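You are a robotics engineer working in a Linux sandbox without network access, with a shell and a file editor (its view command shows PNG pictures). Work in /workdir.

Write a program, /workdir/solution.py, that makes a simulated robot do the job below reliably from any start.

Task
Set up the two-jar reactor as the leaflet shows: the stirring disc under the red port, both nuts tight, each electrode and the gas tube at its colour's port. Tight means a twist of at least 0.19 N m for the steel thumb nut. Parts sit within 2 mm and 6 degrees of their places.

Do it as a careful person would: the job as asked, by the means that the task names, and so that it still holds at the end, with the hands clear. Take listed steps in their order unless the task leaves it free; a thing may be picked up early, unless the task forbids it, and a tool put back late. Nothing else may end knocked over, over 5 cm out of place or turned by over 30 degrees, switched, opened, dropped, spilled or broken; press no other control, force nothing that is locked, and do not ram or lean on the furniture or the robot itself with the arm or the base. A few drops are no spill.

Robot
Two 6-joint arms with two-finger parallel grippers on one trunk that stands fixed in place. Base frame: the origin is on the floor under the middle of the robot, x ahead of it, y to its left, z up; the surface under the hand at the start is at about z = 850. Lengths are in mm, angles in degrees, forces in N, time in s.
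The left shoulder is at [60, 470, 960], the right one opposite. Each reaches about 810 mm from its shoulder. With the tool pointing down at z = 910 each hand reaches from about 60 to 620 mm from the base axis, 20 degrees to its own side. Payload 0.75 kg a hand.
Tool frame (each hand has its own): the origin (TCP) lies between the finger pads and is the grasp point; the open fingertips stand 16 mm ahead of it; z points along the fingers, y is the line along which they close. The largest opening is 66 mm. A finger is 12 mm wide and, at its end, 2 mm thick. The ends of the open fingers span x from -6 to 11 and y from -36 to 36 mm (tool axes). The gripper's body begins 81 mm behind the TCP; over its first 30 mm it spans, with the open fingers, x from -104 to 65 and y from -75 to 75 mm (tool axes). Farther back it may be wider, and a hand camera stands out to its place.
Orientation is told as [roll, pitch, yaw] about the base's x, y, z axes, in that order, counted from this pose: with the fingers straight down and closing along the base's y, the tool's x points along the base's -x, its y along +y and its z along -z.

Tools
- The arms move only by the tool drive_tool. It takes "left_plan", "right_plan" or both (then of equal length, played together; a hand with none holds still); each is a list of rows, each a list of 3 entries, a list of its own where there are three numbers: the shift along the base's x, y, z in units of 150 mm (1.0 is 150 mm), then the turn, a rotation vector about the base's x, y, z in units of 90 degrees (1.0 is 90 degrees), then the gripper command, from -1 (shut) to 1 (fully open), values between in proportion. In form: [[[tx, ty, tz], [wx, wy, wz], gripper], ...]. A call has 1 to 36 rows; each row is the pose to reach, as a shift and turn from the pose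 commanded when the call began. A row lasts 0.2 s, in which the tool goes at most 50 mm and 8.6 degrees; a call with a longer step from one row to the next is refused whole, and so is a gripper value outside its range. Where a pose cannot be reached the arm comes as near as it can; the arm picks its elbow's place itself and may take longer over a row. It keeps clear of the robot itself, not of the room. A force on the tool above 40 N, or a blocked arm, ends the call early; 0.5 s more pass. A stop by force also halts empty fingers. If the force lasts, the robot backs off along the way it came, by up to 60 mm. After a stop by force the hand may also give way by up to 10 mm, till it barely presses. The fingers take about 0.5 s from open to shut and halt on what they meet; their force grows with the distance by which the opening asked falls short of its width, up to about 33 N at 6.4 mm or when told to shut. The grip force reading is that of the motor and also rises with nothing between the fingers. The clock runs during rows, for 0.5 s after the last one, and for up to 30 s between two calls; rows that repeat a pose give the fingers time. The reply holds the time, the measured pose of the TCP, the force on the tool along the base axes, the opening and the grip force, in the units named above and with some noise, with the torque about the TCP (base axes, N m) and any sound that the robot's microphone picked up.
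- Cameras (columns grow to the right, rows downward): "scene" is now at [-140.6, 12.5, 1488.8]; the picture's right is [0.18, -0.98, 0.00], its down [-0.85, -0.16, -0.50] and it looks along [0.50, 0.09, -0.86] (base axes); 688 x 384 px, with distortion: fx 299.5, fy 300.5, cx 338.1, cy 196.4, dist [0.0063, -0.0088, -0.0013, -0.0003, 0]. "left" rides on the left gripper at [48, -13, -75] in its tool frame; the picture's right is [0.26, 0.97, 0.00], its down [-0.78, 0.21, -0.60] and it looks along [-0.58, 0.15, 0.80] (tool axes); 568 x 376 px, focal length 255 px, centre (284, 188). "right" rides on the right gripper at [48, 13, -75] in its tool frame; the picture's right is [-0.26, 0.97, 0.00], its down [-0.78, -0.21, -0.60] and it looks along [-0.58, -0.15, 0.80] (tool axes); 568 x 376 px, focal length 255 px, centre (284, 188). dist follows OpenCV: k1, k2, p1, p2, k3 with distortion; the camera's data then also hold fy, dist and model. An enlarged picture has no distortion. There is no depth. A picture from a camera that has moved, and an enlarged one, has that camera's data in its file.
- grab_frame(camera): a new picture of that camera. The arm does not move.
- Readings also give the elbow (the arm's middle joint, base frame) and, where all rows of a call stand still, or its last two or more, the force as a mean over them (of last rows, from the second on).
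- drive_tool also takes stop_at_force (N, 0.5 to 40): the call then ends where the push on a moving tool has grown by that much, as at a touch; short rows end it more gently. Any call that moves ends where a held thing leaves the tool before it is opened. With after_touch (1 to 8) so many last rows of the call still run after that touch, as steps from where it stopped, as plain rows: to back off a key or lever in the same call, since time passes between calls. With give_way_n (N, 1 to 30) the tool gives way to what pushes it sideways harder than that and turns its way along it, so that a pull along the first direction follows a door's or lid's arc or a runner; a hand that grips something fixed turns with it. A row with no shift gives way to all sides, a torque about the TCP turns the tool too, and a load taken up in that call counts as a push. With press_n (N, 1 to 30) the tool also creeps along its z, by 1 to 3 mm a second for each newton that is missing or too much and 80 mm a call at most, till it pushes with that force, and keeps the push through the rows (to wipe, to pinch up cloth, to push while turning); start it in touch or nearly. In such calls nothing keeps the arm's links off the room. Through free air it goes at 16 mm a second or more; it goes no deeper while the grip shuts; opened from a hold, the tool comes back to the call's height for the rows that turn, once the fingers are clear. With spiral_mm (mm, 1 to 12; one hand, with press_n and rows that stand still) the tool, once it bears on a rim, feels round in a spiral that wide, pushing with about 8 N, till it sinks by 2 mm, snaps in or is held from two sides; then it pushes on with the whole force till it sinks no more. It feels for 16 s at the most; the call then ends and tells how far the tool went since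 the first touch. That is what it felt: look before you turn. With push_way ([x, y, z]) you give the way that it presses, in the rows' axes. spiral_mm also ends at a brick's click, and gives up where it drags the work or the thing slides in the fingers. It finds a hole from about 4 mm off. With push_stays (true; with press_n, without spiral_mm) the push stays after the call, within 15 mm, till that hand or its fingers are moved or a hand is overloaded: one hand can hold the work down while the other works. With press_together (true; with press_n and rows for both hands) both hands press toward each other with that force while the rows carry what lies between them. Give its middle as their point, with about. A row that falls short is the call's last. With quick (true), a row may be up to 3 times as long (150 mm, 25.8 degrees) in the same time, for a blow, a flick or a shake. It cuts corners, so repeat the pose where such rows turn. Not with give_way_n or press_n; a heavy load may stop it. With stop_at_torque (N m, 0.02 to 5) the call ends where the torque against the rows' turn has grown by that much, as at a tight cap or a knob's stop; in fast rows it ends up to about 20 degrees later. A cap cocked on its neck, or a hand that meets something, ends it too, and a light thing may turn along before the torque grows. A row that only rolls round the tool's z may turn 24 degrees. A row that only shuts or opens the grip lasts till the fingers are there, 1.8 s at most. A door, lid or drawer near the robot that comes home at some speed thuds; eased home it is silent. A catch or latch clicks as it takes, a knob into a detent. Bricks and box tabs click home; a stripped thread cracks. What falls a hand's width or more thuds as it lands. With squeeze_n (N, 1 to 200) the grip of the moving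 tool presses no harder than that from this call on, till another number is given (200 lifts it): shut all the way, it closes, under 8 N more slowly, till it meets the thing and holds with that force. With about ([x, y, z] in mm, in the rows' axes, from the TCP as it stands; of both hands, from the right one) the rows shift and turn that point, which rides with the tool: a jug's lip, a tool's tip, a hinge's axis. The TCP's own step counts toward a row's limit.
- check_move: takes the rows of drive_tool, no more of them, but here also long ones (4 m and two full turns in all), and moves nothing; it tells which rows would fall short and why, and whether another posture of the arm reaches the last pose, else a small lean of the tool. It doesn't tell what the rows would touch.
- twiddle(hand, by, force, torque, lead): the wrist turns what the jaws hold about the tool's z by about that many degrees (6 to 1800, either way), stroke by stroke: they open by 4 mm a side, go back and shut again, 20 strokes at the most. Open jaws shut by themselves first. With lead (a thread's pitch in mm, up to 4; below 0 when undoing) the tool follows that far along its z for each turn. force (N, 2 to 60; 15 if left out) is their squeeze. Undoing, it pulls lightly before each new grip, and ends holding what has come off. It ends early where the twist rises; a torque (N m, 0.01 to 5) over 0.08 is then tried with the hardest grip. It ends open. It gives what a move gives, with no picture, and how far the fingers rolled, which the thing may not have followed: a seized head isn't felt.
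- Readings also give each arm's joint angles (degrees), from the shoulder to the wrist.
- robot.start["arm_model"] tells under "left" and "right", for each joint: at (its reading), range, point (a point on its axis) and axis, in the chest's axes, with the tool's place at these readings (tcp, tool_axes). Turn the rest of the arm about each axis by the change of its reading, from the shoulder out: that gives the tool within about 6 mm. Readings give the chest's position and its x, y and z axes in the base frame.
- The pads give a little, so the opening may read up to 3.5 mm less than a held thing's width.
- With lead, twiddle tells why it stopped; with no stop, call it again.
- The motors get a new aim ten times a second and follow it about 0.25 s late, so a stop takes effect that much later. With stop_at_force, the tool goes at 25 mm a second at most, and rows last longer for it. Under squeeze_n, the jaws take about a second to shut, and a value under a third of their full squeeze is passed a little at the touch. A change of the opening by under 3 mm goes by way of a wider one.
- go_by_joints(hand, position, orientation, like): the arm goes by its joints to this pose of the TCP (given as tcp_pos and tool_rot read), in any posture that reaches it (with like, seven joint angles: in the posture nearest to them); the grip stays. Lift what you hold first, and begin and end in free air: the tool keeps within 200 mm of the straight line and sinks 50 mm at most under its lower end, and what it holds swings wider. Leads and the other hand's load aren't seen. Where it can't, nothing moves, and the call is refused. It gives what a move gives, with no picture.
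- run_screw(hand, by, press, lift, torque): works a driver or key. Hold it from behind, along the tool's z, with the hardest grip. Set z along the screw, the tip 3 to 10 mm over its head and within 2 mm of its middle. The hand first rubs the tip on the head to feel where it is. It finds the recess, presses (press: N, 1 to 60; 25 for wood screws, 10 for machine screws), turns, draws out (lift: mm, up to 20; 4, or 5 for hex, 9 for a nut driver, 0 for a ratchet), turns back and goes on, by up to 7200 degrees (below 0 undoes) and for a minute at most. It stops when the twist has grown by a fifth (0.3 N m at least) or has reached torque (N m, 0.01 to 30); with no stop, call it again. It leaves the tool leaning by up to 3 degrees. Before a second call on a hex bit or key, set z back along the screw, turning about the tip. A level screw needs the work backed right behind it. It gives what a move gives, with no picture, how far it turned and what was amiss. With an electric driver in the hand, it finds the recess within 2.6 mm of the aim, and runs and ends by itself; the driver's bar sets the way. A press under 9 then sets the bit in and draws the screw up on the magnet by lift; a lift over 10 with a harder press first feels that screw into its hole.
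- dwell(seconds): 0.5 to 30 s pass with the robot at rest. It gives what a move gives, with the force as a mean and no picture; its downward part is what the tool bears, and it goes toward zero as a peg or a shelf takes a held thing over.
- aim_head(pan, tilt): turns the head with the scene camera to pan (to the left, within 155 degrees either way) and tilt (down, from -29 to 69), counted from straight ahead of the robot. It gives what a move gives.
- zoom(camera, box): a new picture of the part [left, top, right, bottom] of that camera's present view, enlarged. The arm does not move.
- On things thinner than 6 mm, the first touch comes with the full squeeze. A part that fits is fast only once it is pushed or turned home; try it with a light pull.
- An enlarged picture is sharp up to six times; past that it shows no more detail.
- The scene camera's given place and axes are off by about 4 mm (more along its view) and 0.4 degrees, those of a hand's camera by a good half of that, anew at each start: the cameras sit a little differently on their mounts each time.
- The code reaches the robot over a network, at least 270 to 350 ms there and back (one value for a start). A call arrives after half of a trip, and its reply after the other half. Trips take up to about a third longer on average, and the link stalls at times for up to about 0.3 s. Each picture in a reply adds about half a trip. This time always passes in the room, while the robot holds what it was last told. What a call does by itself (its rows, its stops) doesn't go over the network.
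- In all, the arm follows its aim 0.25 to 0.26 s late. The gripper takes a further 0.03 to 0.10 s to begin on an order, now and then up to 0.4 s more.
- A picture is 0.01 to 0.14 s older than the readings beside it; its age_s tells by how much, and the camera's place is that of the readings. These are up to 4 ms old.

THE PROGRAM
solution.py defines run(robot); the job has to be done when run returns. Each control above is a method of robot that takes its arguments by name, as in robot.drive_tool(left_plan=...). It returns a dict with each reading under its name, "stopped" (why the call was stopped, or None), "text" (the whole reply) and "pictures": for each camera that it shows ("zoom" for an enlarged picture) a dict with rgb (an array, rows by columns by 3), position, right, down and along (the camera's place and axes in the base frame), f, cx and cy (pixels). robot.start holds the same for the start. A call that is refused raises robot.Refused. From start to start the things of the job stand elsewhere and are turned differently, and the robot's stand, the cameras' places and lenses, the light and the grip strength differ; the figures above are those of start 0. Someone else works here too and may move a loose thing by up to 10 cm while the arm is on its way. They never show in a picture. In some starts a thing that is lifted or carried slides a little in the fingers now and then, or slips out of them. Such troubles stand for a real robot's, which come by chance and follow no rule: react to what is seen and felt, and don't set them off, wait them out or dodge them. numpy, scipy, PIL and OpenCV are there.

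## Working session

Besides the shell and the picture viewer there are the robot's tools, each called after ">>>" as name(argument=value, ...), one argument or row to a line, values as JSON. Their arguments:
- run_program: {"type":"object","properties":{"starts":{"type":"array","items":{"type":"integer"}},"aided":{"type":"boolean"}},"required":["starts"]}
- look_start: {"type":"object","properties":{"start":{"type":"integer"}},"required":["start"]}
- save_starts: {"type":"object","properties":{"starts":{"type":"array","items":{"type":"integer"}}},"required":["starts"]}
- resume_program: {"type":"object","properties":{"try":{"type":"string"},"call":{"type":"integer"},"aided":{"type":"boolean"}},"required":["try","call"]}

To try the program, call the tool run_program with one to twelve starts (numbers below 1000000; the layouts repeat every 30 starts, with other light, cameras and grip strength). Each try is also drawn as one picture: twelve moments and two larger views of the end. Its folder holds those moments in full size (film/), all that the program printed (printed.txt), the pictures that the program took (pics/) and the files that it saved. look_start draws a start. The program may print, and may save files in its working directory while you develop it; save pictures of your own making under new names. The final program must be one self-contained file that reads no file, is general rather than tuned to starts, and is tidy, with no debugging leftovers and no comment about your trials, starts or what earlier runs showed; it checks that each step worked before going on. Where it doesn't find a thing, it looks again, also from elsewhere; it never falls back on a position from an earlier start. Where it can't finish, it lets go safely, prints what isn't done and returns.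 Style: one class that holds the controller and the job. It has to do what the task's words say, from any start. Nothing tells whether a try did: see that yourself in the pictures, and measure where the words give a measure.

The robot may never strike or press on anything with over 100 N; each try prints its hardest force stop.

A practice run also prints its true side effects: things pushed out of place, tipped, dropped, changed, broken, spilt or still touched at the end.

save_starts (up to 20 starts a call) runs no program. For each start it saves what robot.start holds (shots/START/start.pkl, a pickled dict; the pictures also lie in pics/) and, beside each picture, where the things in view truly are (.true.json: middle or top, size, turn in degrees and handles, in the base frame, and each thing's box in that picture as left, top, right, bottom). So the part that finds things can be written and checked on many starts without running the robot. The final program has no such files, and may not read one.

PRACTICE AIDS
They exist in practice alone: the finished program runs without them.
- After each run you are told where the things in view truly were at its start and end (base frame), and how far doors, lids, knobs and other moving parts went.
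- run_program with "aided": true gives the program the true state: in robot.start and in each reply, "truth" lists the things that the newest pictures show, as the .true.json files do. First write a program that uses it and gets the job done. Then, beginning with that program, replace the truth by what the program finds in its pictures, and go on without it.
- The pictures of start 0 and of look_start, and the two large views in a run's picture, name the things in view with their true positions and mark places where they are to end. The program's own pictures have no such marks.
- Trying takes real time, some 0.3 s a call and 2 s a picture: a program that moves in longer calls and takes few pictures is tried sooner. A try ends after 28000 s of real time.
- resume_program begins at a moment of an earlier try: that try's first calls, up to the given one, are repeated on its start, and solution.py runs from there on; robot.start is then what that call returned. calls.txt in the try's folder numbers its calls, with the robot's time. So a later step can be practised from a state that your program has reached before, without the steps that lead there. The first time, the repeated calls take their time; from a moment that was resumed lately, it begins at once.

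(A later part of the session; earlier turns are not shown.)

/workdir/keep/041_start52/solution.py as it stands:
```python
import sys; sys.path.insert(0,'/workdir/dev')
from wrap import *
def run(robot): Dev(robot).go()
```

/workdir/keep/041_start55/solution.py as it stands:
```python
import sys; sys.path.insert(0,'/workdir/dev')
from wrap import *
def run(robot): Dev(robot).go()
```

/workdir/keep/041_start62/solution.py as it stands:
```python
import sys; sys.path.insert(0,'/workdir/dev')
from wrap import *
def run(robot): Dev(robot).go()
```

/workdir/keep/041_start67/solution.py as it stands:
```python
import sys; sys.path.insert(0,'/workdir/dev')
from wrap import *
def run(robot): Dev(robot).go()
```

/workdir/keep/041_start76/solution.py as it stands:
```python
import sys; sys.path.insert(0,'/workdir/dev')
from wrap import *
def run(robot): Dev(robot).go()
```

>>> run_program(
  starts=[62,76,81,86],
  aided=true,
)

```text
start 62: the program ran to its end; ended at 2150 s after 1136 calls; force stops 0; side effects: tc counter on the floor; picture: runs/042_start62/film.png
truly, at the start (base frame, mm): cell jar middle [357.0, 190.0, 891.0], turned -90.0 degrees; sealing collar middle [339.0, 317.0, 863.0], turned 94.0 degrees; cell jar middle [455.0, 190.0, 891.0], turned -90.0 degrees; sealing collar middle [431.0, 302.0, 863.0], turned -114.0 degrees; stirring disc middle [383.0, 408.0, 858.0], turned 29.0 degrees; cell lid middle [369.0, -293.0, 861.0], turned 91.0 degrees; bushing middle [454.0, -19.0, 864.0], turned -96.0 degrees; bushing middle [309.0, 107.0, 865.0], turned 59.0 degrees; reference electrode middle [480.0, -165.0, 912.0], turned -90.0 degrees; counter electrode middle [480.0, -225.0, 912.0], turned -90.0 degrees; gas tube middle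 [480.0, -285.0, 915.0], turned -90.0 degrees; salt bridge middle [422.0, -255.0, 930.0], turned -90.0 degrees; steel thumb nut middle [480.0, 115.0, 862.0], turned -90.0 degrees; steel thumb nut middle [458.0, -88.0, 862.0], turned 178.0 degrees; jar stand middle [385.0, 10.0, 913.0], turned -90.0 degrees; set-up board middle [405.0, 10.0, 891.0], turned -90.0 degrees
truly, at the end (base frame, mm): cell jar middle [385.0, -42.0, 905.0], turned -150.0 degrees; sealing collar middle [322.0, 28.0, 867.0], turned 151.0 degrees; cell jar middle [385.0, 62.0, 905.0], turned -13.0 degrees; stirring disc middle [385.0, 63.0, 879.0], turned 91.0 degrees; cell lid middle [385.0, 10.0, 953.0], turned -90.0 degrees; bushing middle [371.0, 68.0, 958.0], turned 115.0 degrees; bushing middle [398.0, 69.0, 958.0], turned 61.0 degrees; bushing middle [371.0, -49.0, 958.0], turned 61.0 degrees; working electrode middle [471.0, 94.0, 862.0], turned -58.0 degrees; reference electrode middle [473.0, -56.0, 871.0], turned 83.0 degrees; gas tube middle [473.0, -97.0, 863.0], turned -123.0 degrees; salt bridge middle [378.0, -347.0, 899.0], turned 37.0 degrees; steel thumb nut middle [385.0, 108.0, 965.0], turned -145.0 degrees; steel thumb nut middle [385.0, -88.0, 971.0], turned -87.0 degrees; notebook middle [430.0, -695.0, 856.0], turned -94.0 degrees
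survey 144s 79 pics cpu 39 missing [] disc(0,398):3mm,18deg red(94,-357):3mm,0deg bushing(79,-29):1mm,90deg
/workdir/dev/job.py:1737: UserWarning: Gimbal lock detected. Setting third angle to zero since it is not possible to uniquely determine all angles.
  self.trace('plan', thing.name, arm.name, way.hold.tilt, way.cost, thing.pose, way.seat, way.hold.sway)
Mishap: the jar is not where it was.
drop disc [-15.3 230.2 42.8]
Mishap: the disc slipped out of the fingers.
drop collar [-62.8 -2.6 114.4]
Mishap: the collar slipped out of the fingers.
Mishap: a collar is not found.
Mishap: a collar is not found.
SKIP collar
A nut is tightened with 0.33 N m.
drop nut [16.8 -91.2 143.3]
Mishap: the nut slipped out of the fingers.
drop bushing [86.6 -215.4 155.4]
Mishap: the bushing slipped out of the fingers.
drop green [-24.4 24.2 134.4]
Mishap: the green slipped out of the fingers.
Mishap: there is no way to take the green.
Mishap: there is no way to take the green.
SKIP green
drop red [-0.4 43.6 125.7]
Mishap: the red slipped out of the fingers.
drop blue [32.9 -105.5 144.4]
Mishap: the blue slipped out of the fingers.
Mishap: there is no way to take the blue.
Mishap: there is no way to take the blue.
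SKIP blue
drop yellow [-30.4 -40.2 123.7]
Mishap: the yellow slipped out of the fingers.
drop bridge [-56.9 -89.1 121.2]
Mishap: the bridge slipped out of the fingers.
Mishap: a bridge is not found.
Mishap: a bridge is not found.
SKIP bridge
All steps of the leaflet are done.
2149s 387 pics cpu 280

start 76: the program ran to its end; ended at 2237 s after 1255 calls; force stops 0; side effects: tc sparger on the floor; picture: runs/042_start76/film.png
truly, at the start (base frame, mm): cell jar middle [357.0, 290.0, 891.0], turned -90.0 degrees; sealing collar middle [468.0, 561.0, 857.0], turned -157.0 degrees; cell jar middle [455.0, 290.0, 891.0], turned -90.0 degrees; sealing collar middle [473.0, 441.0, 863.0], turned -5.0 degrees; stirring disc middle [399.0, 499.0, 861.0], turned -14.0 degrees; cell lid middle [350.0, -229.0, 861.0], turned -90.0 degrees; bushing middle [487.0, 110.0, 868.0], turned -90.0 degrees; bushing middle [302.0, 247.0, 865.0], turned 129.0 degrees; working electrode middle [480.0, -245.0, 912.0], turned -90.0 degrees; reference electrode middle [480.0, -65.0, 912.0], turned -90.0 degrees; counter electrode middle [480.0, -125.0, 912.0], turned -90.0 degrees; gas tube middle [480.0, -185.0, 915.0], turned -90.0 degrees; salt bridge middle [422.0, -155.0, 930.0], turned -90.0 degrees; steel thumb nut middle [480.0, 215.0, 862.0], turned -90.0 degrees; jar stand middle [385.0, 110.0, 913.0], turned -90.0 degrees; notebook middle [430.0, -595.0, 856.0], turned -94.0 degrees
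truly, at the end (base frame, mm): cell jar middle [385.0, 58.0, 905.0], turned -29.0 degrees; sealing collar middle [318.0, 126.0, 863.0], turned -100.0 degrees; cell jar middle [385.0, 162.0, 905.0], turned -15.0 degrees; sealing collar middle [384.0, 58.0, 940.0], turned -66.0 degrees; stirring disc middle [520.0, 92.0, 863.0], turned 119.0 degrees; cell lid middle [384.0, 110.0, 953.0], turned -90.0 degrees; bushing middle [370.0, 51.0, 958.0], turned -116.0 degrees; bushing middle [370.0, 169.0, 958.0], turned -13.0 degrees; bushing middle [398.0, 168.0, 958.0], turned -69.0 degrees; reference electrode middle [399.0, 168.0, 946.0], turned -51.0 degrees; counter electrode middle [323.0, 100.0, 876.0], turned -121.0 degrees; salt bridge middle [384.0, 110.0, 955.0], turned 90.0 degrees; steel thumb nut middle [385.0, 208.0, 965.0], turned 172.0 degrees; steel thumb nut middle [385.0, 12.0, 971.0], turned -87.0 degrees; notebook middle [430.0, -595.0, 856.0], turned -94.0 degrees; medium stir bar middle [634.0, -535.0, 858.0], turned -96.0 degrees
survey 119s 46 pics cpu 15 missing []
drop disc [21.5 31.9 115.7]
Mishap: the disc slipped out of the fingers.
Mishap: the fingers missed the disc.
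Mishap: the fingers missed the disc.
SKIP disc
drop collar [-54.6 -4.6 99.0]
Mishap: the collar slipped out of the fingers.
Mishap: the collar is not where it was.
Mishap: the collar is not where it was.
SKIP collar
A nut is tightened with 0.29 N m.
drop nut [3.3 -103.2 153.4]
Mishap: the nut slipped out of the fingers.
drop bushing [-19.3 -72.1 156.6]
Mishap: the bushing slipped out of the fingers.
drop green [79.0 -157.4 137.0]
Mishap: the green slipped out of the fingers.
drop red [133.1 -109.7 192.8]
Mishap: the red slipped out of the fingers.
Mishap: there is no way to take the red.
Mishap: there is no way to take the red.
SKIP red
drop blue [-22.8 -83.6 181.0]
Mishap: the blue slipped out of the fingers.
/workdir/dev/job.py:1737: UserWarning: Gimbal lock detected. Setting third angle to zero since it is not possible to uniquely determine all angles.
  self.trace('plan', thing.name, arm.name, way.hold.tilt, way.cost, thing.pose, way.seat, way.hold.sway)
Mishap: the blue is not where it was.
Mishap: the blue is not where it was.
SKIP blue
drop yellow [-42.3 -60.8 122.9]
Mishap: the yellow slipped out of the fingers.
drop bridge [8.4 -209.4 163.9]
Mishap: the bridge slipped out of the fingers.
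All steps of the leaflet are done.
2236s 389 pics cpu 233

start 81: the program ran to its end; ended at 2280 s after 1268 calls; force stops 0; side effects: tc bridge is still touched; picture: runs/042_start81/film.png
truly, at the start (base frame, mm): cell jar middle [257.0, 190.0, 891.0], turned -90.0 degrees; sealing collar middle [229.0, 304.0, 863.0], turned -173.0 degrees; cell jar middle [355.0, 190.0, 891.0], turned -90.0 degrees; sealing collar middle [405.0, 439.0, 857.0], turned 130.0 degrees; stirring disc middle [337.0, 331.0, 861.0], turned 140.0 degrees; cell lid middle [243.0, -255.0, 861.0], turned -90.0 degrees; bushing middle [292.0, 267.0, 865.0], turned -127.0 degrees; bushing middle [451.0, -165.0, 859.0], turned -125.0 degrees; working electrode middle [380.0, -345.0, 912.0], turned -90.0 degrees; reference electrode middle [380.0, -165.0, 912.0], turned -90.0 degrees; counter electrode middle [380.0, -225.0, 912.0], turned -90.0 degrees; gas tube middle [380.0, -285.0, 915.0], turned -90.0 degrees; salt bridge middle [322.0, -255.0, 930.0], turned -90.0 degrees; steel thumb nut middle [376.0, 125.0, 862.0], turned 127.0 degrees; steel thumb nut middle [380.0, -95.0, 862.0], turned -90.0 degrees; set-up board middle [305.0, 10.0, 891.0], turned -90.0 degrees
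truly, at the end (base frame, mm): cell jar middle [286.0, -43.0, 905.0], turned 144.0 degrees; sealing collar middle [286.0, -42.0, 940.0], turned 67.0 degrees; cell jar middle [286.0, 61.0, 905.0], turned -29.0 degrees; sealing collar middle [416.0, 292.0, 876.0], turned 140.0 degrees; stirring disc middle [286.0, 61.0, 879.0], turned -103.0 degrees; cell lid middle [286.0, 10.0, 953.0], turned -90.0 degrees; bushing middle [300.0, 69.0, 958.0], turned -128.0 degrees; bushing middle [271.0, -50.0, 958.0], turned -158.0 degrees; bushing middle [273.0, 68.0, 958.0], turned 13.0 degrees; working electrode middle [331.0, -10.0, 862.0], turned 178.0 degrees; reference electrode middle [382.0, -11.0, 871.0], turned -76.0 degrees; counter electrode middle [271.0, -50.0, 946.0], turned -177.0 degrees; gas tube middle [374.0, -116.0, 863.0], turned -79.0 degrees; salt bridge middle [203.0, -166.0, 855.0], turned -2.0 degrees; steel thumb nut middle [286.0, 107.0, 965.0], turned 178.0 degrees; steel thumb nut middle [285.0, -89.0, 971.0], turned 110.0 degrees
truly, parts that move: heat knob turns from 0 (shut) to 280 (open) degrees: 0 at the start, 0 to 0 on the way, 0 at the end; stirring speed knob turns from 0 (shut) to 280 (open) degrees: 0 at the start, 0 to 0 on the way, 0 at the end
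survey 82s 42 pics cpu 16 missing []
Mishap: the jar is not where it was.
drop disc [56.2 142.3 137.9]
Mishap: the disc slipped out of the fingers.
drop collar [137.8 281.5 150.4]
Mishap: the collar slipped out of the fingers.
Mishap: a collar is not found.
Mishap: a collar is not found.
SKIP collar
A nut is tightened with 0.31 N m.
drop nut [16.0 -93.7 130.5]
Mishap: the nut slipped out of the fingers.
drop bushing [-13.1 -68.3 154.3]
Mishap: the bushing slipped out of the fingers.
drop green [39.4 -38.3 144.2]
Mishap: the green slipped out of the fingers.
/workdir/dev/job.py:1737: UserWarning: Gimbal lock detected. Setting third angle to zero since it is not possible to uniquely determine all angles.
  self.trace('plan', thing.name, arm.name, way.hold.tilt, way.cost, thing.pose, way.seat, way.hold.sway)
Mishap: the green is not where it was.
Mishap: the fingers missed the green.
SKIP green
drop red [53.6 -81.1 133.7]
Mishap: the red slipped out of the fingers.
Mishap: there is no way to take the red.
Mishap: the red is not where it was.
SKIP red
drop blue [53.3 -128.6 147.5]
Mishap: the blue slipped out of the fingers.
Mishap: there is no way to take the blue.
Mishap: there is no way to take the blue.
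SKIP blue
drop yellow [94.3 -225.6 146.8]
Mishap: the yellow slipped out of the fingers.
drop bridge [18.9 -165.2 166.5]
Mishap: the bridge slipped out of the fingers.
Mishap: a bridge is not found.
Mishap: the fingers missed the bridge.
SKIP bridge
All steps of the leaflet are done.
2279s 361 pics cpu 265

start 86: the program ran to its end; ended at 2138 s after 1212 calls; force stops 0; side effects: none; picture: runs/042_start86/film.png
truly, at the start (base frame, mm): cell jar middle [257.0, 190.0, 891.0], turned -90.0 degrees; sealing collar middle [257.0, 285.0, 863.0], turned -90.0 degrees; cell jar middle [347.0, 265.0, 891.0], turned 160.0 degrees; sealing collar middle [403.0, 356.0, 863.0], turned -143.0 degrees; stirring disc middle [284.0, 356.0, 861.0], turned -15.0 degrees; cell lid middle [243.0, -255.0, 861.0], turned -90.0 degrees; bushing middle [347.0, 16.0, 865.0], turned 76.0 degrees; bushing middle [354.0, -25.0, 865.0], turned -66.0 degrees; bushing middle [201.0, -2.0, 865.0], turned -82.0 degrees; working electrode middle [380.0, -345.0, 912.0], turned -90.0 degrees; reference electrode middle [380.0, -165.0, 912.0], turned -90.0 degrees; counter electrode middle [380.0, -225.0, 912.0], turned -90.0 degrees; gas tube middle [380.0, -285.0, 915.0], turned -90.0 degrees; salt bridge middle [322.0, -255.0, 930.0], turned -90.0 degrees; steel thumb nut middle [381.0, 171.0, 862.0], turned -73.0 degrees; steel thumb nut middle [380.0, -95.0, 862.0], turned -90.0 degrees
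truly, at the end (base frame, mm): cell jar middle [286.0, -43.0, 905.0], turned -155.0 degrees; sealing collar middle [286.0, -43.0, 940.0], turned -150.0 degrees; cell jar middle [286.0, 61.0, 905.0], turned -139.0 degrees; sealing collar middle [287.0, 61.0, 940.0], turned -102.0 degrees; cell lid middle [286.0, 9.0, 953.0], turned -90.0 degrees; bushing middle [272.0, 69.0, 958.0], turned -105.0 degrees; bushing middle [273.0, -51.0, 958.0], turned -68.0 degrees; bushing middle [300.0, 67.0, 958.0], turned -68.0 degrees; working electrode middle [224.0, 133.0, 862.0], turned -164.0 degrees; reference electrode middle [300.0, 67.0, 946.0], turned 104.0 degrees; counter electrode middle [273.0, -51.0, 946.0], turned -102.0 degrees; salt bridge middle [286.0, 9.0, 955.0], turned -90.0 degrees; steel thumb nut middle [286.0, 107.0, 965.0], turned -169.0 degrees; steel thumb nut middle [285.0, -89.0, 971.0], turned 38.0 degrees; notebook middle [330.0, -695.0, 856.0], turned -94.0 degrees; red lead middle [545.0, -412.0, 852.0]
survey 75s 47 pics cpu 17 missing []
Mishap: the disc is not where it was.
drop disc [5.6 44.1 128.8]
Mishap: the disc slipped out of the fingers.
drop collar [118.5 240.9 134.2]
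Mishap: the collar slipped out of the fingers.
Mishap: the collar has slid too deep into the fingers.
A nut is tightened with 0.28 N m.
drop nut [3.1 -56.9 152.3]
Mishap: the nut slipped out of the fingers.
drop bushing [30.4 -57.5 128.7]
Mishap: the bushing slipped out of the fingers.
Mishap: a bushing is not found.
drop green [54.2 -50.5 144.8]
Mishap: the green slipped out of the fingers.
drop red [-42.8 57.3 135.9]
Mishap: the red slipped out of the fingers.
drop blue [16.1 -71.1 110.6]
Mishap: the blue slipped out of the fingers.
drop yellow [93.0 -224.3 147.7]
Mishap: the yellow slipped out of the fingers.
drop bridge [7.3 -123.2 167.8]
Mishap: the bridge slipped out of the fingers.
All steps of the leaflet are done.
2137s 355 pics cpu 250
```

```bash
cd /workdir/runs; for d in 041* 042*; do echo $d $(ls -l --time-style=+%H:%M $d/ov | awk 'NR>1{print $6}' | sort | sed -n '1p;$p' | tr '\n' ' ') $(stat -c %y $d/film.png | cut -c12-16); done; for r in 62 76 81 86; do cp -r 042_start$r ../keep/; done; for r in 62 76 81 86; do echo == $r; grep -E " (DROP|plan|grip|trouble|truth|held|stand|sits_[a-z]*) |True" 042_start$r/log.txt | awk '/DROP green/{f=1} f' | grep -v "truth \[\]" | awk 'length<260' | cut -c1-170 > /tmp/l$r.txt; wc -l /tmp/l$r.txt; done; cat /tmp/l86.txt
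```

```text
041_start51 15:30 16:04 00:00
041_start52 15:29 16:14 00:00
041_start54 15:29 16:07 00:00
041_start55 15:29 16:06 00:00
041_start60 15:29 16:07 00:00
041_start62 15:30 15:53 00:00
041_start63 15:29 16:06 00:00
041_start65 15:30 16:08 00:00
041_start67 15:30 16:08 00:00
041_start70 15:29 16:11 00:00
041_start73 15:29 16:10 00:00
041_start76 15:29 16:11 00:00
042_start62 16:55 17:58 00:00
042_start76 16:55 18:04 00:00
042_start81 16:55 18:04 00:00
042_start86 16:55 18:02 00:00
== 62
84 /tmp/l62.txt
== 76
99 /tmp/l76.txt
== 81
113 /tmp/l81.txt
== 86
84 /tmp/l86.txt
844 1471s DROP green [54.2 -50.5 144.8 0.8 3.5 35.1]
846 1474s trouble the green slipped out of the fingers
851 1484s stand sc 0.63 n 883 [-0.1 -0.2 0.0 0.0 0.0 -0.0] sc 0.63 n 885 [-0.2 -0.3 0.1 0.0 0.1 -0.1] sc 0.83 n 616 [0.5 -0.0 0.2 -0.1 -0.1 -0.0]
851 1484s truth [('green', '[100.0 -29.0 15.0]', 90)]
856 1497s see_green sc 0.59 n 159 [10.3 2.9 0.4 1.7 -2.6 -5.7] True [50.8 -53.1 16.7 3.8 86.9 30.1] 0.27
856 1497s truth [('reference electrode', '[100.0 -29.0 15.0]', 90, 116.0)]
856 1497s plan green left -90 25.93 [50.8 -53.1 16.7 3.8 86.9 30.1] [31.6 249.9 7.0 -90.0 -75.0 90.3] 0
861 1515s see_green sc 0.53 n 148 [3.3 3.3 -0.2 -1.2 2.5 0.1] True [54.0 -50.1 18.9 37.6 89.6 64.1] 0.27
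864 1519s see_green sc 0.48 n 151 [0.5 0.1 -0.4 0.6 -1.5 0.5] True [54.7 -50.3 17.1 4.1 88.1 31.0] 0.27
871 1533s grip [0.2 -0.0 -1.0 -0.1 0.1 -0.1] 12.50
875 1545s held sc 0.58 n 137 [-0.5 -0.4 -0.9 -0.0 0.3 0.3] sc 0.67 n 134 [2.1 -1.0 -4.2 -0.0 -0.8 0.6]
885 1563s plan green left -60 9.32 [34.0 250.0 7.0 -90.0 -75.0 90.0] [14.0 59.0 39.0 0.0 0.0 90.0] 0
888 1566s see_green sc 0.69 n 161 [1.8 -5.3 -0.3 0.0 4.3 -17.8] True [33.3 229.1 2.9 -74.7 -73.8 57.5] 
891 1571s see_green sc 0.72 n 160 [0.4 0.4 -0.3 -0.0 -0.4 -0.4] True [33.5 229.1 2.9 -75.8 -74.0 58.1] 
895 1579s grip [0.2 -0.8 -0.1 -0.1 -0.0 -0.5] 12.30
899 1590s held sc 0.63 n 122 [-0.0 -0.6 -0.1 0.8 0.0 0.0] sc 0.64 n 122 [-0.1 -0.8 -0.5 0.9 -0.0 0.0]
913 1606s held sc 0.62 n 122 [-0.1 -0.2 -0.2 0.0 -0.3 0.1] sc 0.64 n 122 [-0.1 -0.4 -0.5 0.1 -0.3 0.1]
928 1622s held sc 0.58 n 122 [-0.0 -0.1 -0.3 -1.6 -0.2 0.1] sc 0.62 n 122 [-0.1 -0.4 -1.7 -3.7 0.2 -0.1]
939 1634s held sc 0.57 n 122 [-0.1 -0.1 -0.1 0.7 -0.4 0.1] sc 0.59 n 122 [-0.0 -0.1 -1.8 0.4 -0.3 0.1]
959 1662s sits_green sc 0.84 n 104 [-0.1 -0.3 -0.9 0.2 -0.1 -0.0]
959 1662s truth [('green', '[15.0 57.0 90.0]', 0)]
959 1662s plan red right 30 4.04 [94.6 -353.4 4.9 0.1 -0.1 -0.0] [-14.0 59.0 39.0 0.0 0.0 45.0] 0
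963 1674s see_red sc 0.72 n 89 [0.1 0.3 -0.1 0.0 -0.0 -0.0] True [94.8 -353.0 4.8 0.2 -0.1 -0.0] 0.29
966 1678s see_red sc 0.70 n 89 [0.1 -0.5 -0.2 0.1 -0.0 -0.0] True [94.9 -353.4 4.6 0.2 -0.2 -0.0] 0.29
970 1686s grip [0.2 0.6 -0.1 0.0 0.0 0.0] 12.50
972 1696s DROP red [-42.8 57.3 135.9 -3.3 2.4 45.1]
974 1699s trouble the red slipped out of the fingers
979 1710s stand sc 0.61 n 882 [-0.1 -0.1 0.0 0.0 0.0 -0.0] sc 0.61 n 882 [-0.1 -0.3 0.0 0.0 0.1 -0.1] sc 0.85 n 611 [0.6 -0.0 0.2 -0.1 -0.1 0.0]
979 1710s truth [('red', '[-61.0 123.0 6.0]', 87)]
982 1715s sits_red sc 0.49 n 105 [-0.8 0.0 -0.8 0.7 -3.1 0.0]
982 1715s truth [('red', '[-61.0 123.0 6.0]', 87)]
982 1715s plan blue right 5 0.27 [95.8 -294.7 6.9 -0.0 -0.2 -0.0] [14.0 -59.0 32.0 0.0 0.0 45.0] 0
986 1724s see_blue sc 0.79 n 116 [-0.3 -0.1 0.0 -0.0 0.0 -0.0] True [95.5 -294.8 7.0 -0.1 -0.2 -0.0] 0.46
989 1728s see_blue sc 0.80 n 115 [-0.0 0.2 -0.0 -0.1 -0.2 0.0] True [95.7 -294.7 6.9 -0.1 -0.4 -0.0] 0.46
995 1740s grip [0.2 -0.0 -0.1 0.0 0.0 -0.1] 14.70
997 1747s DROP blue [16.1 -71.1 110.6 0.6 0.4 44.5]
999 1750s trouble the blue slipped out of the fingers
1004 1760s stand sc 0.62 n 873 [-0.1 -0.1 0.0 0.0 0.0 -0.0] sc 0.62 n 874 [-0.2 -0.2 0.0 0.0 0.1 -0.0] sc 0.85 n 615 [0.6 -0.0 0.2 -0.1 -0.1 0.0]
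1004 1760s truth [('blue', '[51.0 -97.0 7.0]', 86)]
1007 1765s sits_blue sc 0.35 n 102 [-0.7 0.5 -0.8 -2.1 -2.4 -0.0]
1010 1771s sits_blue sc 0.37 n 106 [-0.5 -0.6 -0.1 2.0 -2.2 0.0]
1014 1779s sits_blue sc 0.45 n 108 [-0.6 0.6 -0.3 -1.6 -1.3 -0.0]
1014 1779s truth [('blue', '[51.0 -97.0 7.0]', 86)]
1014 1779s plan yellow right 5 0.31 [96.1 -234.7 5.0 0.0 -0.0 0.0] [-14.0 -59.0 39.0 0.0 0.0 45.0] 0
1017 1783s see_yellow sc 0.78 n 105 [-1.3 0.2 -0.2 -0.1 -0.0 -0.0] True [94.8 -234.6 4.8 -0.0 -0.1 0.0] 0.31
1020 1787s see_yellow sc 0.71 n 105 [0.7 0.1 0.1 -0.1 0.0 -0.0] True [95.4 -234.6 4.9 -0.1 -0.1 -0.0] 0.31
1024 1795s grip [-0.4 0.6 -1.2 -0.0 -0.2 0.2] 12.40
1026 1800s DROP yellow [93.0 -224.3 147.7 -0.1 -0.0 2.2]
1028 1803s trouble the yellow slipped out of the fingers
1033 1811s stand sc 0.60 n 833 [-0.0 -0.1 0.0 0.0 0.0 0.0] sc 0.61 n 834 [-0.0 -0.2 0.0 0.0 0.0 0.1] sc 0.85 n 609 [0.6 -0.0 0.2 -0.1 -0.1 0.0]
1033 1811s truth [('yellow', '[172.0 -206.0 0.0]', 87)]
1036 1822s see_yellow sc 0.75 n 147 [0.4 0.2 -0.0 2.5 -2.3 -0.7] True [137.8 -243.8 -2.0 0.1 86.6 47.4] 0.56
1036 1822s truth [('counter electrode', '[172.0 -206.0 0.0]', 87, -45.0)]
1036 1822s plan yellow right -90 30.55 [137.8 -243.8 -2.0 0.1 86.6 47.4] [-14.0 -59.0 39.0 0.0 0.0 -165.0] 0
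1039 1829s see_yellow sc 0.69 n 151 [-0.3 0.7 -0.1 -0.3 0.4 -0.7] True [137.1 -242.7 -1.6 2.1 87.1 48.7] 0.56
1042 1833s see_yellow sc 0.64 n 152 [-0.1 -0.3 0.0 -1.7 1.5 0.3] True [137.0 -243.2 0.5 5.8 89.4 52.8] 0.56
1049 1847s grip [1.1 -0.8 0.0 0.3 0.1 -0.1] 12.40
1054 1866s held sc 0.60 n 137 [0.6 0.3 0.6 0.4 -1.0 0.0] sc 0.72 n 136 [0.7 0.3 0.7 1.1 -2.7 0.1]
1068 1882s held sc 0.71 n 136 [0.1 0.1 -0.1 -0.3 0.3 0.0] sc 0.72 n 135 [0.2 0.1 -0.1 -0.3 0.3 0.0]
1079 1898s held sc 0.72 n 136 [-0.0 -0.0 0.0 -0.1 0.0 -0.0] sc 0.73 n 135 [0.3 0.1 -0.2 -0.2 0.2 0.0]
1100 1931s sits_yellow sc 0.83 n 104 [0.8 -0.3 0.3 0.0 0.3 0.0]
1100 1931s truth [('yellow', '[-12.0 -61.0 90.0]', 0)]
1100 1931s plan bridge right 20 1.97 [37.3 -264.6 14.9 -0.1 -0.2 -0.0] [0.0 0.0 40.0 0.0 0.0 0.0] 0
1103 1938s see_bridge sc 0.79 n 138 [-0.3 0.4 -0.1 0.0 -0.1 -0.1] True [37.1 -264.2 14.8 -0.1 -0.3 -0.1] 0.49
1106 1943s see_bridge sc 0.67 n 77 [-0.3 -0.1 -0.1 -0.0 0.0 -0.2] True [36.8 -264.3 14.8 -0.1 -0.3 -0.3] 0.49
1111 1953s grip [0.6 1.0 0.0 0.6 -0.1 0.2] 6.30
1113 1959s DROP bridge [7.3 -123.2 167.8 -1.7 -0.3 -0.0]
1115 1962s trouble the bridge slipped out of the fingers
1121 1972s stand sc 0.61 n 826 [-0.1 -0.2 0.0 0.0 0.0 -0.0] sc 0.62 n 827 [-0.2 -0.5 0.0 0.0 0.0 -0.2] sc 0.85 n 609 [0.6 -0.1 0.1 -0.1 -0.1 -0.0]
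1121 1972s truth [('bridge', '[-6.0 -163.0 41.0]', 134)]
1128 1982s see_bridge sc 0.69 n 368 [0.8 0.2 -1.5 0.2 -0.3 0.2] True [34.5 -177.8 80.8 -177.8 45.8 -18.1] 
1128 1982s truth [('salt bridge', '[-6.0 -163.0 41.0]', 134, 69.0)]
1128 1982s plan bridge right 90 29.31 [34.5 -177.8 80.8 -177.8 45.8 -18.1] [36.9 -265.1 15.0 0.0 0.0 0.3] 0
1132 1998s see_bridge sc 0.79 n 358 [-1.7 0.3 0.6 -1.7 0.2 -1.7] True [32.6 -177.4 81.7 179.8 45.4 -21.5] 
1135 2004s see_bridge sc 0.78 n 153 [0.4 0.1 -0.2 0.0 -0.2 -0.2] True [32.8 -177.4 81.6 180.0 45.2 -21.6] 
1143 2021s grip [-0.7 -1.4 -0.5 -0.3 -0.0 -0.2] 6.50
1147 2032s held sc 0.51 n 218 [-1.7 0.4 -0.8 0.3 0.3 -1.7] sc 0.52 n 214 [-4.1 1.1 -3.2 0.2 0.1 -0.4]
1171 2066s plan bridge right 20 4.07 [37.0 -265.0 15.0 0.0 0.0 -0.0] [0.0 0.0 40.0 0.0 0.0 0.0] 0
1175 2076s see_bridge sc 0.75 n 117 [-0.6 0.2 -0.0 0.0 -0.2 -0.2] True [36.6 -264.8 15.0 0.0 -0.2 -0.2] 
1178 2080s see_bridge sc 0.67 n 86 [-0.4 -0.0 -0.1 -0.0 -0.0 -0.1] True [36.2 -264.8 14.9 0.0 -0.2 -0.3] 
1182 2089s grip [0.3 -1.2 -0.2 0.1 -0.1 -0.1] 6.50
1185 2096s held sc 0.86 n 103 [0.1 -0.4 -0.5 0.8 -0.6 0.2] sc 0.89 n 102 [0.1 -0.5 -0.7 0.9 -0.6 0.1]
1211 2131s sits_bridge sc 0.80 n 119 [0.0 -0.0 -0.0 0.3 -0.2 -0.1]
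1211 2131s truth [('bridge', '[1.0 -1.0 99.0]', 0)]
```

```bash
cd /workdir; ls; wc -l src/*.py; cat solution.py; ls runs | tail -30
```

```text
dev
keep
pics
runs
shots
sim.out
solution.py
src
src_bak1
src_bak2
src_bak3
src_bak4
src_bak5
src_bak6
src_bak7
start0
   370 src/a_geometry.py
   281 src/b_things.py
   425 src/c_vision.py
   544 src/d_robot.py
   752 src/e_handling.py
  2372 total
import sys; sys.path.insert(0,'/workdir/dev')
from x_drop import *
def run(robot): Drop(robot).go()
039_start22
039_start23
039_start24
039_start25
039_start26
039_start27
039_start28
039_start29
039_start40
039_start43
040_start22
040_start25
040_start40
040_start43
041_start51
041_start52
041_start54
041_start55
041_start60
041_start62
041_start63
041_start65
041_start67
041_start70
041_start73
041_start76
042_start62
042_start76
042_start81
042_start86
```

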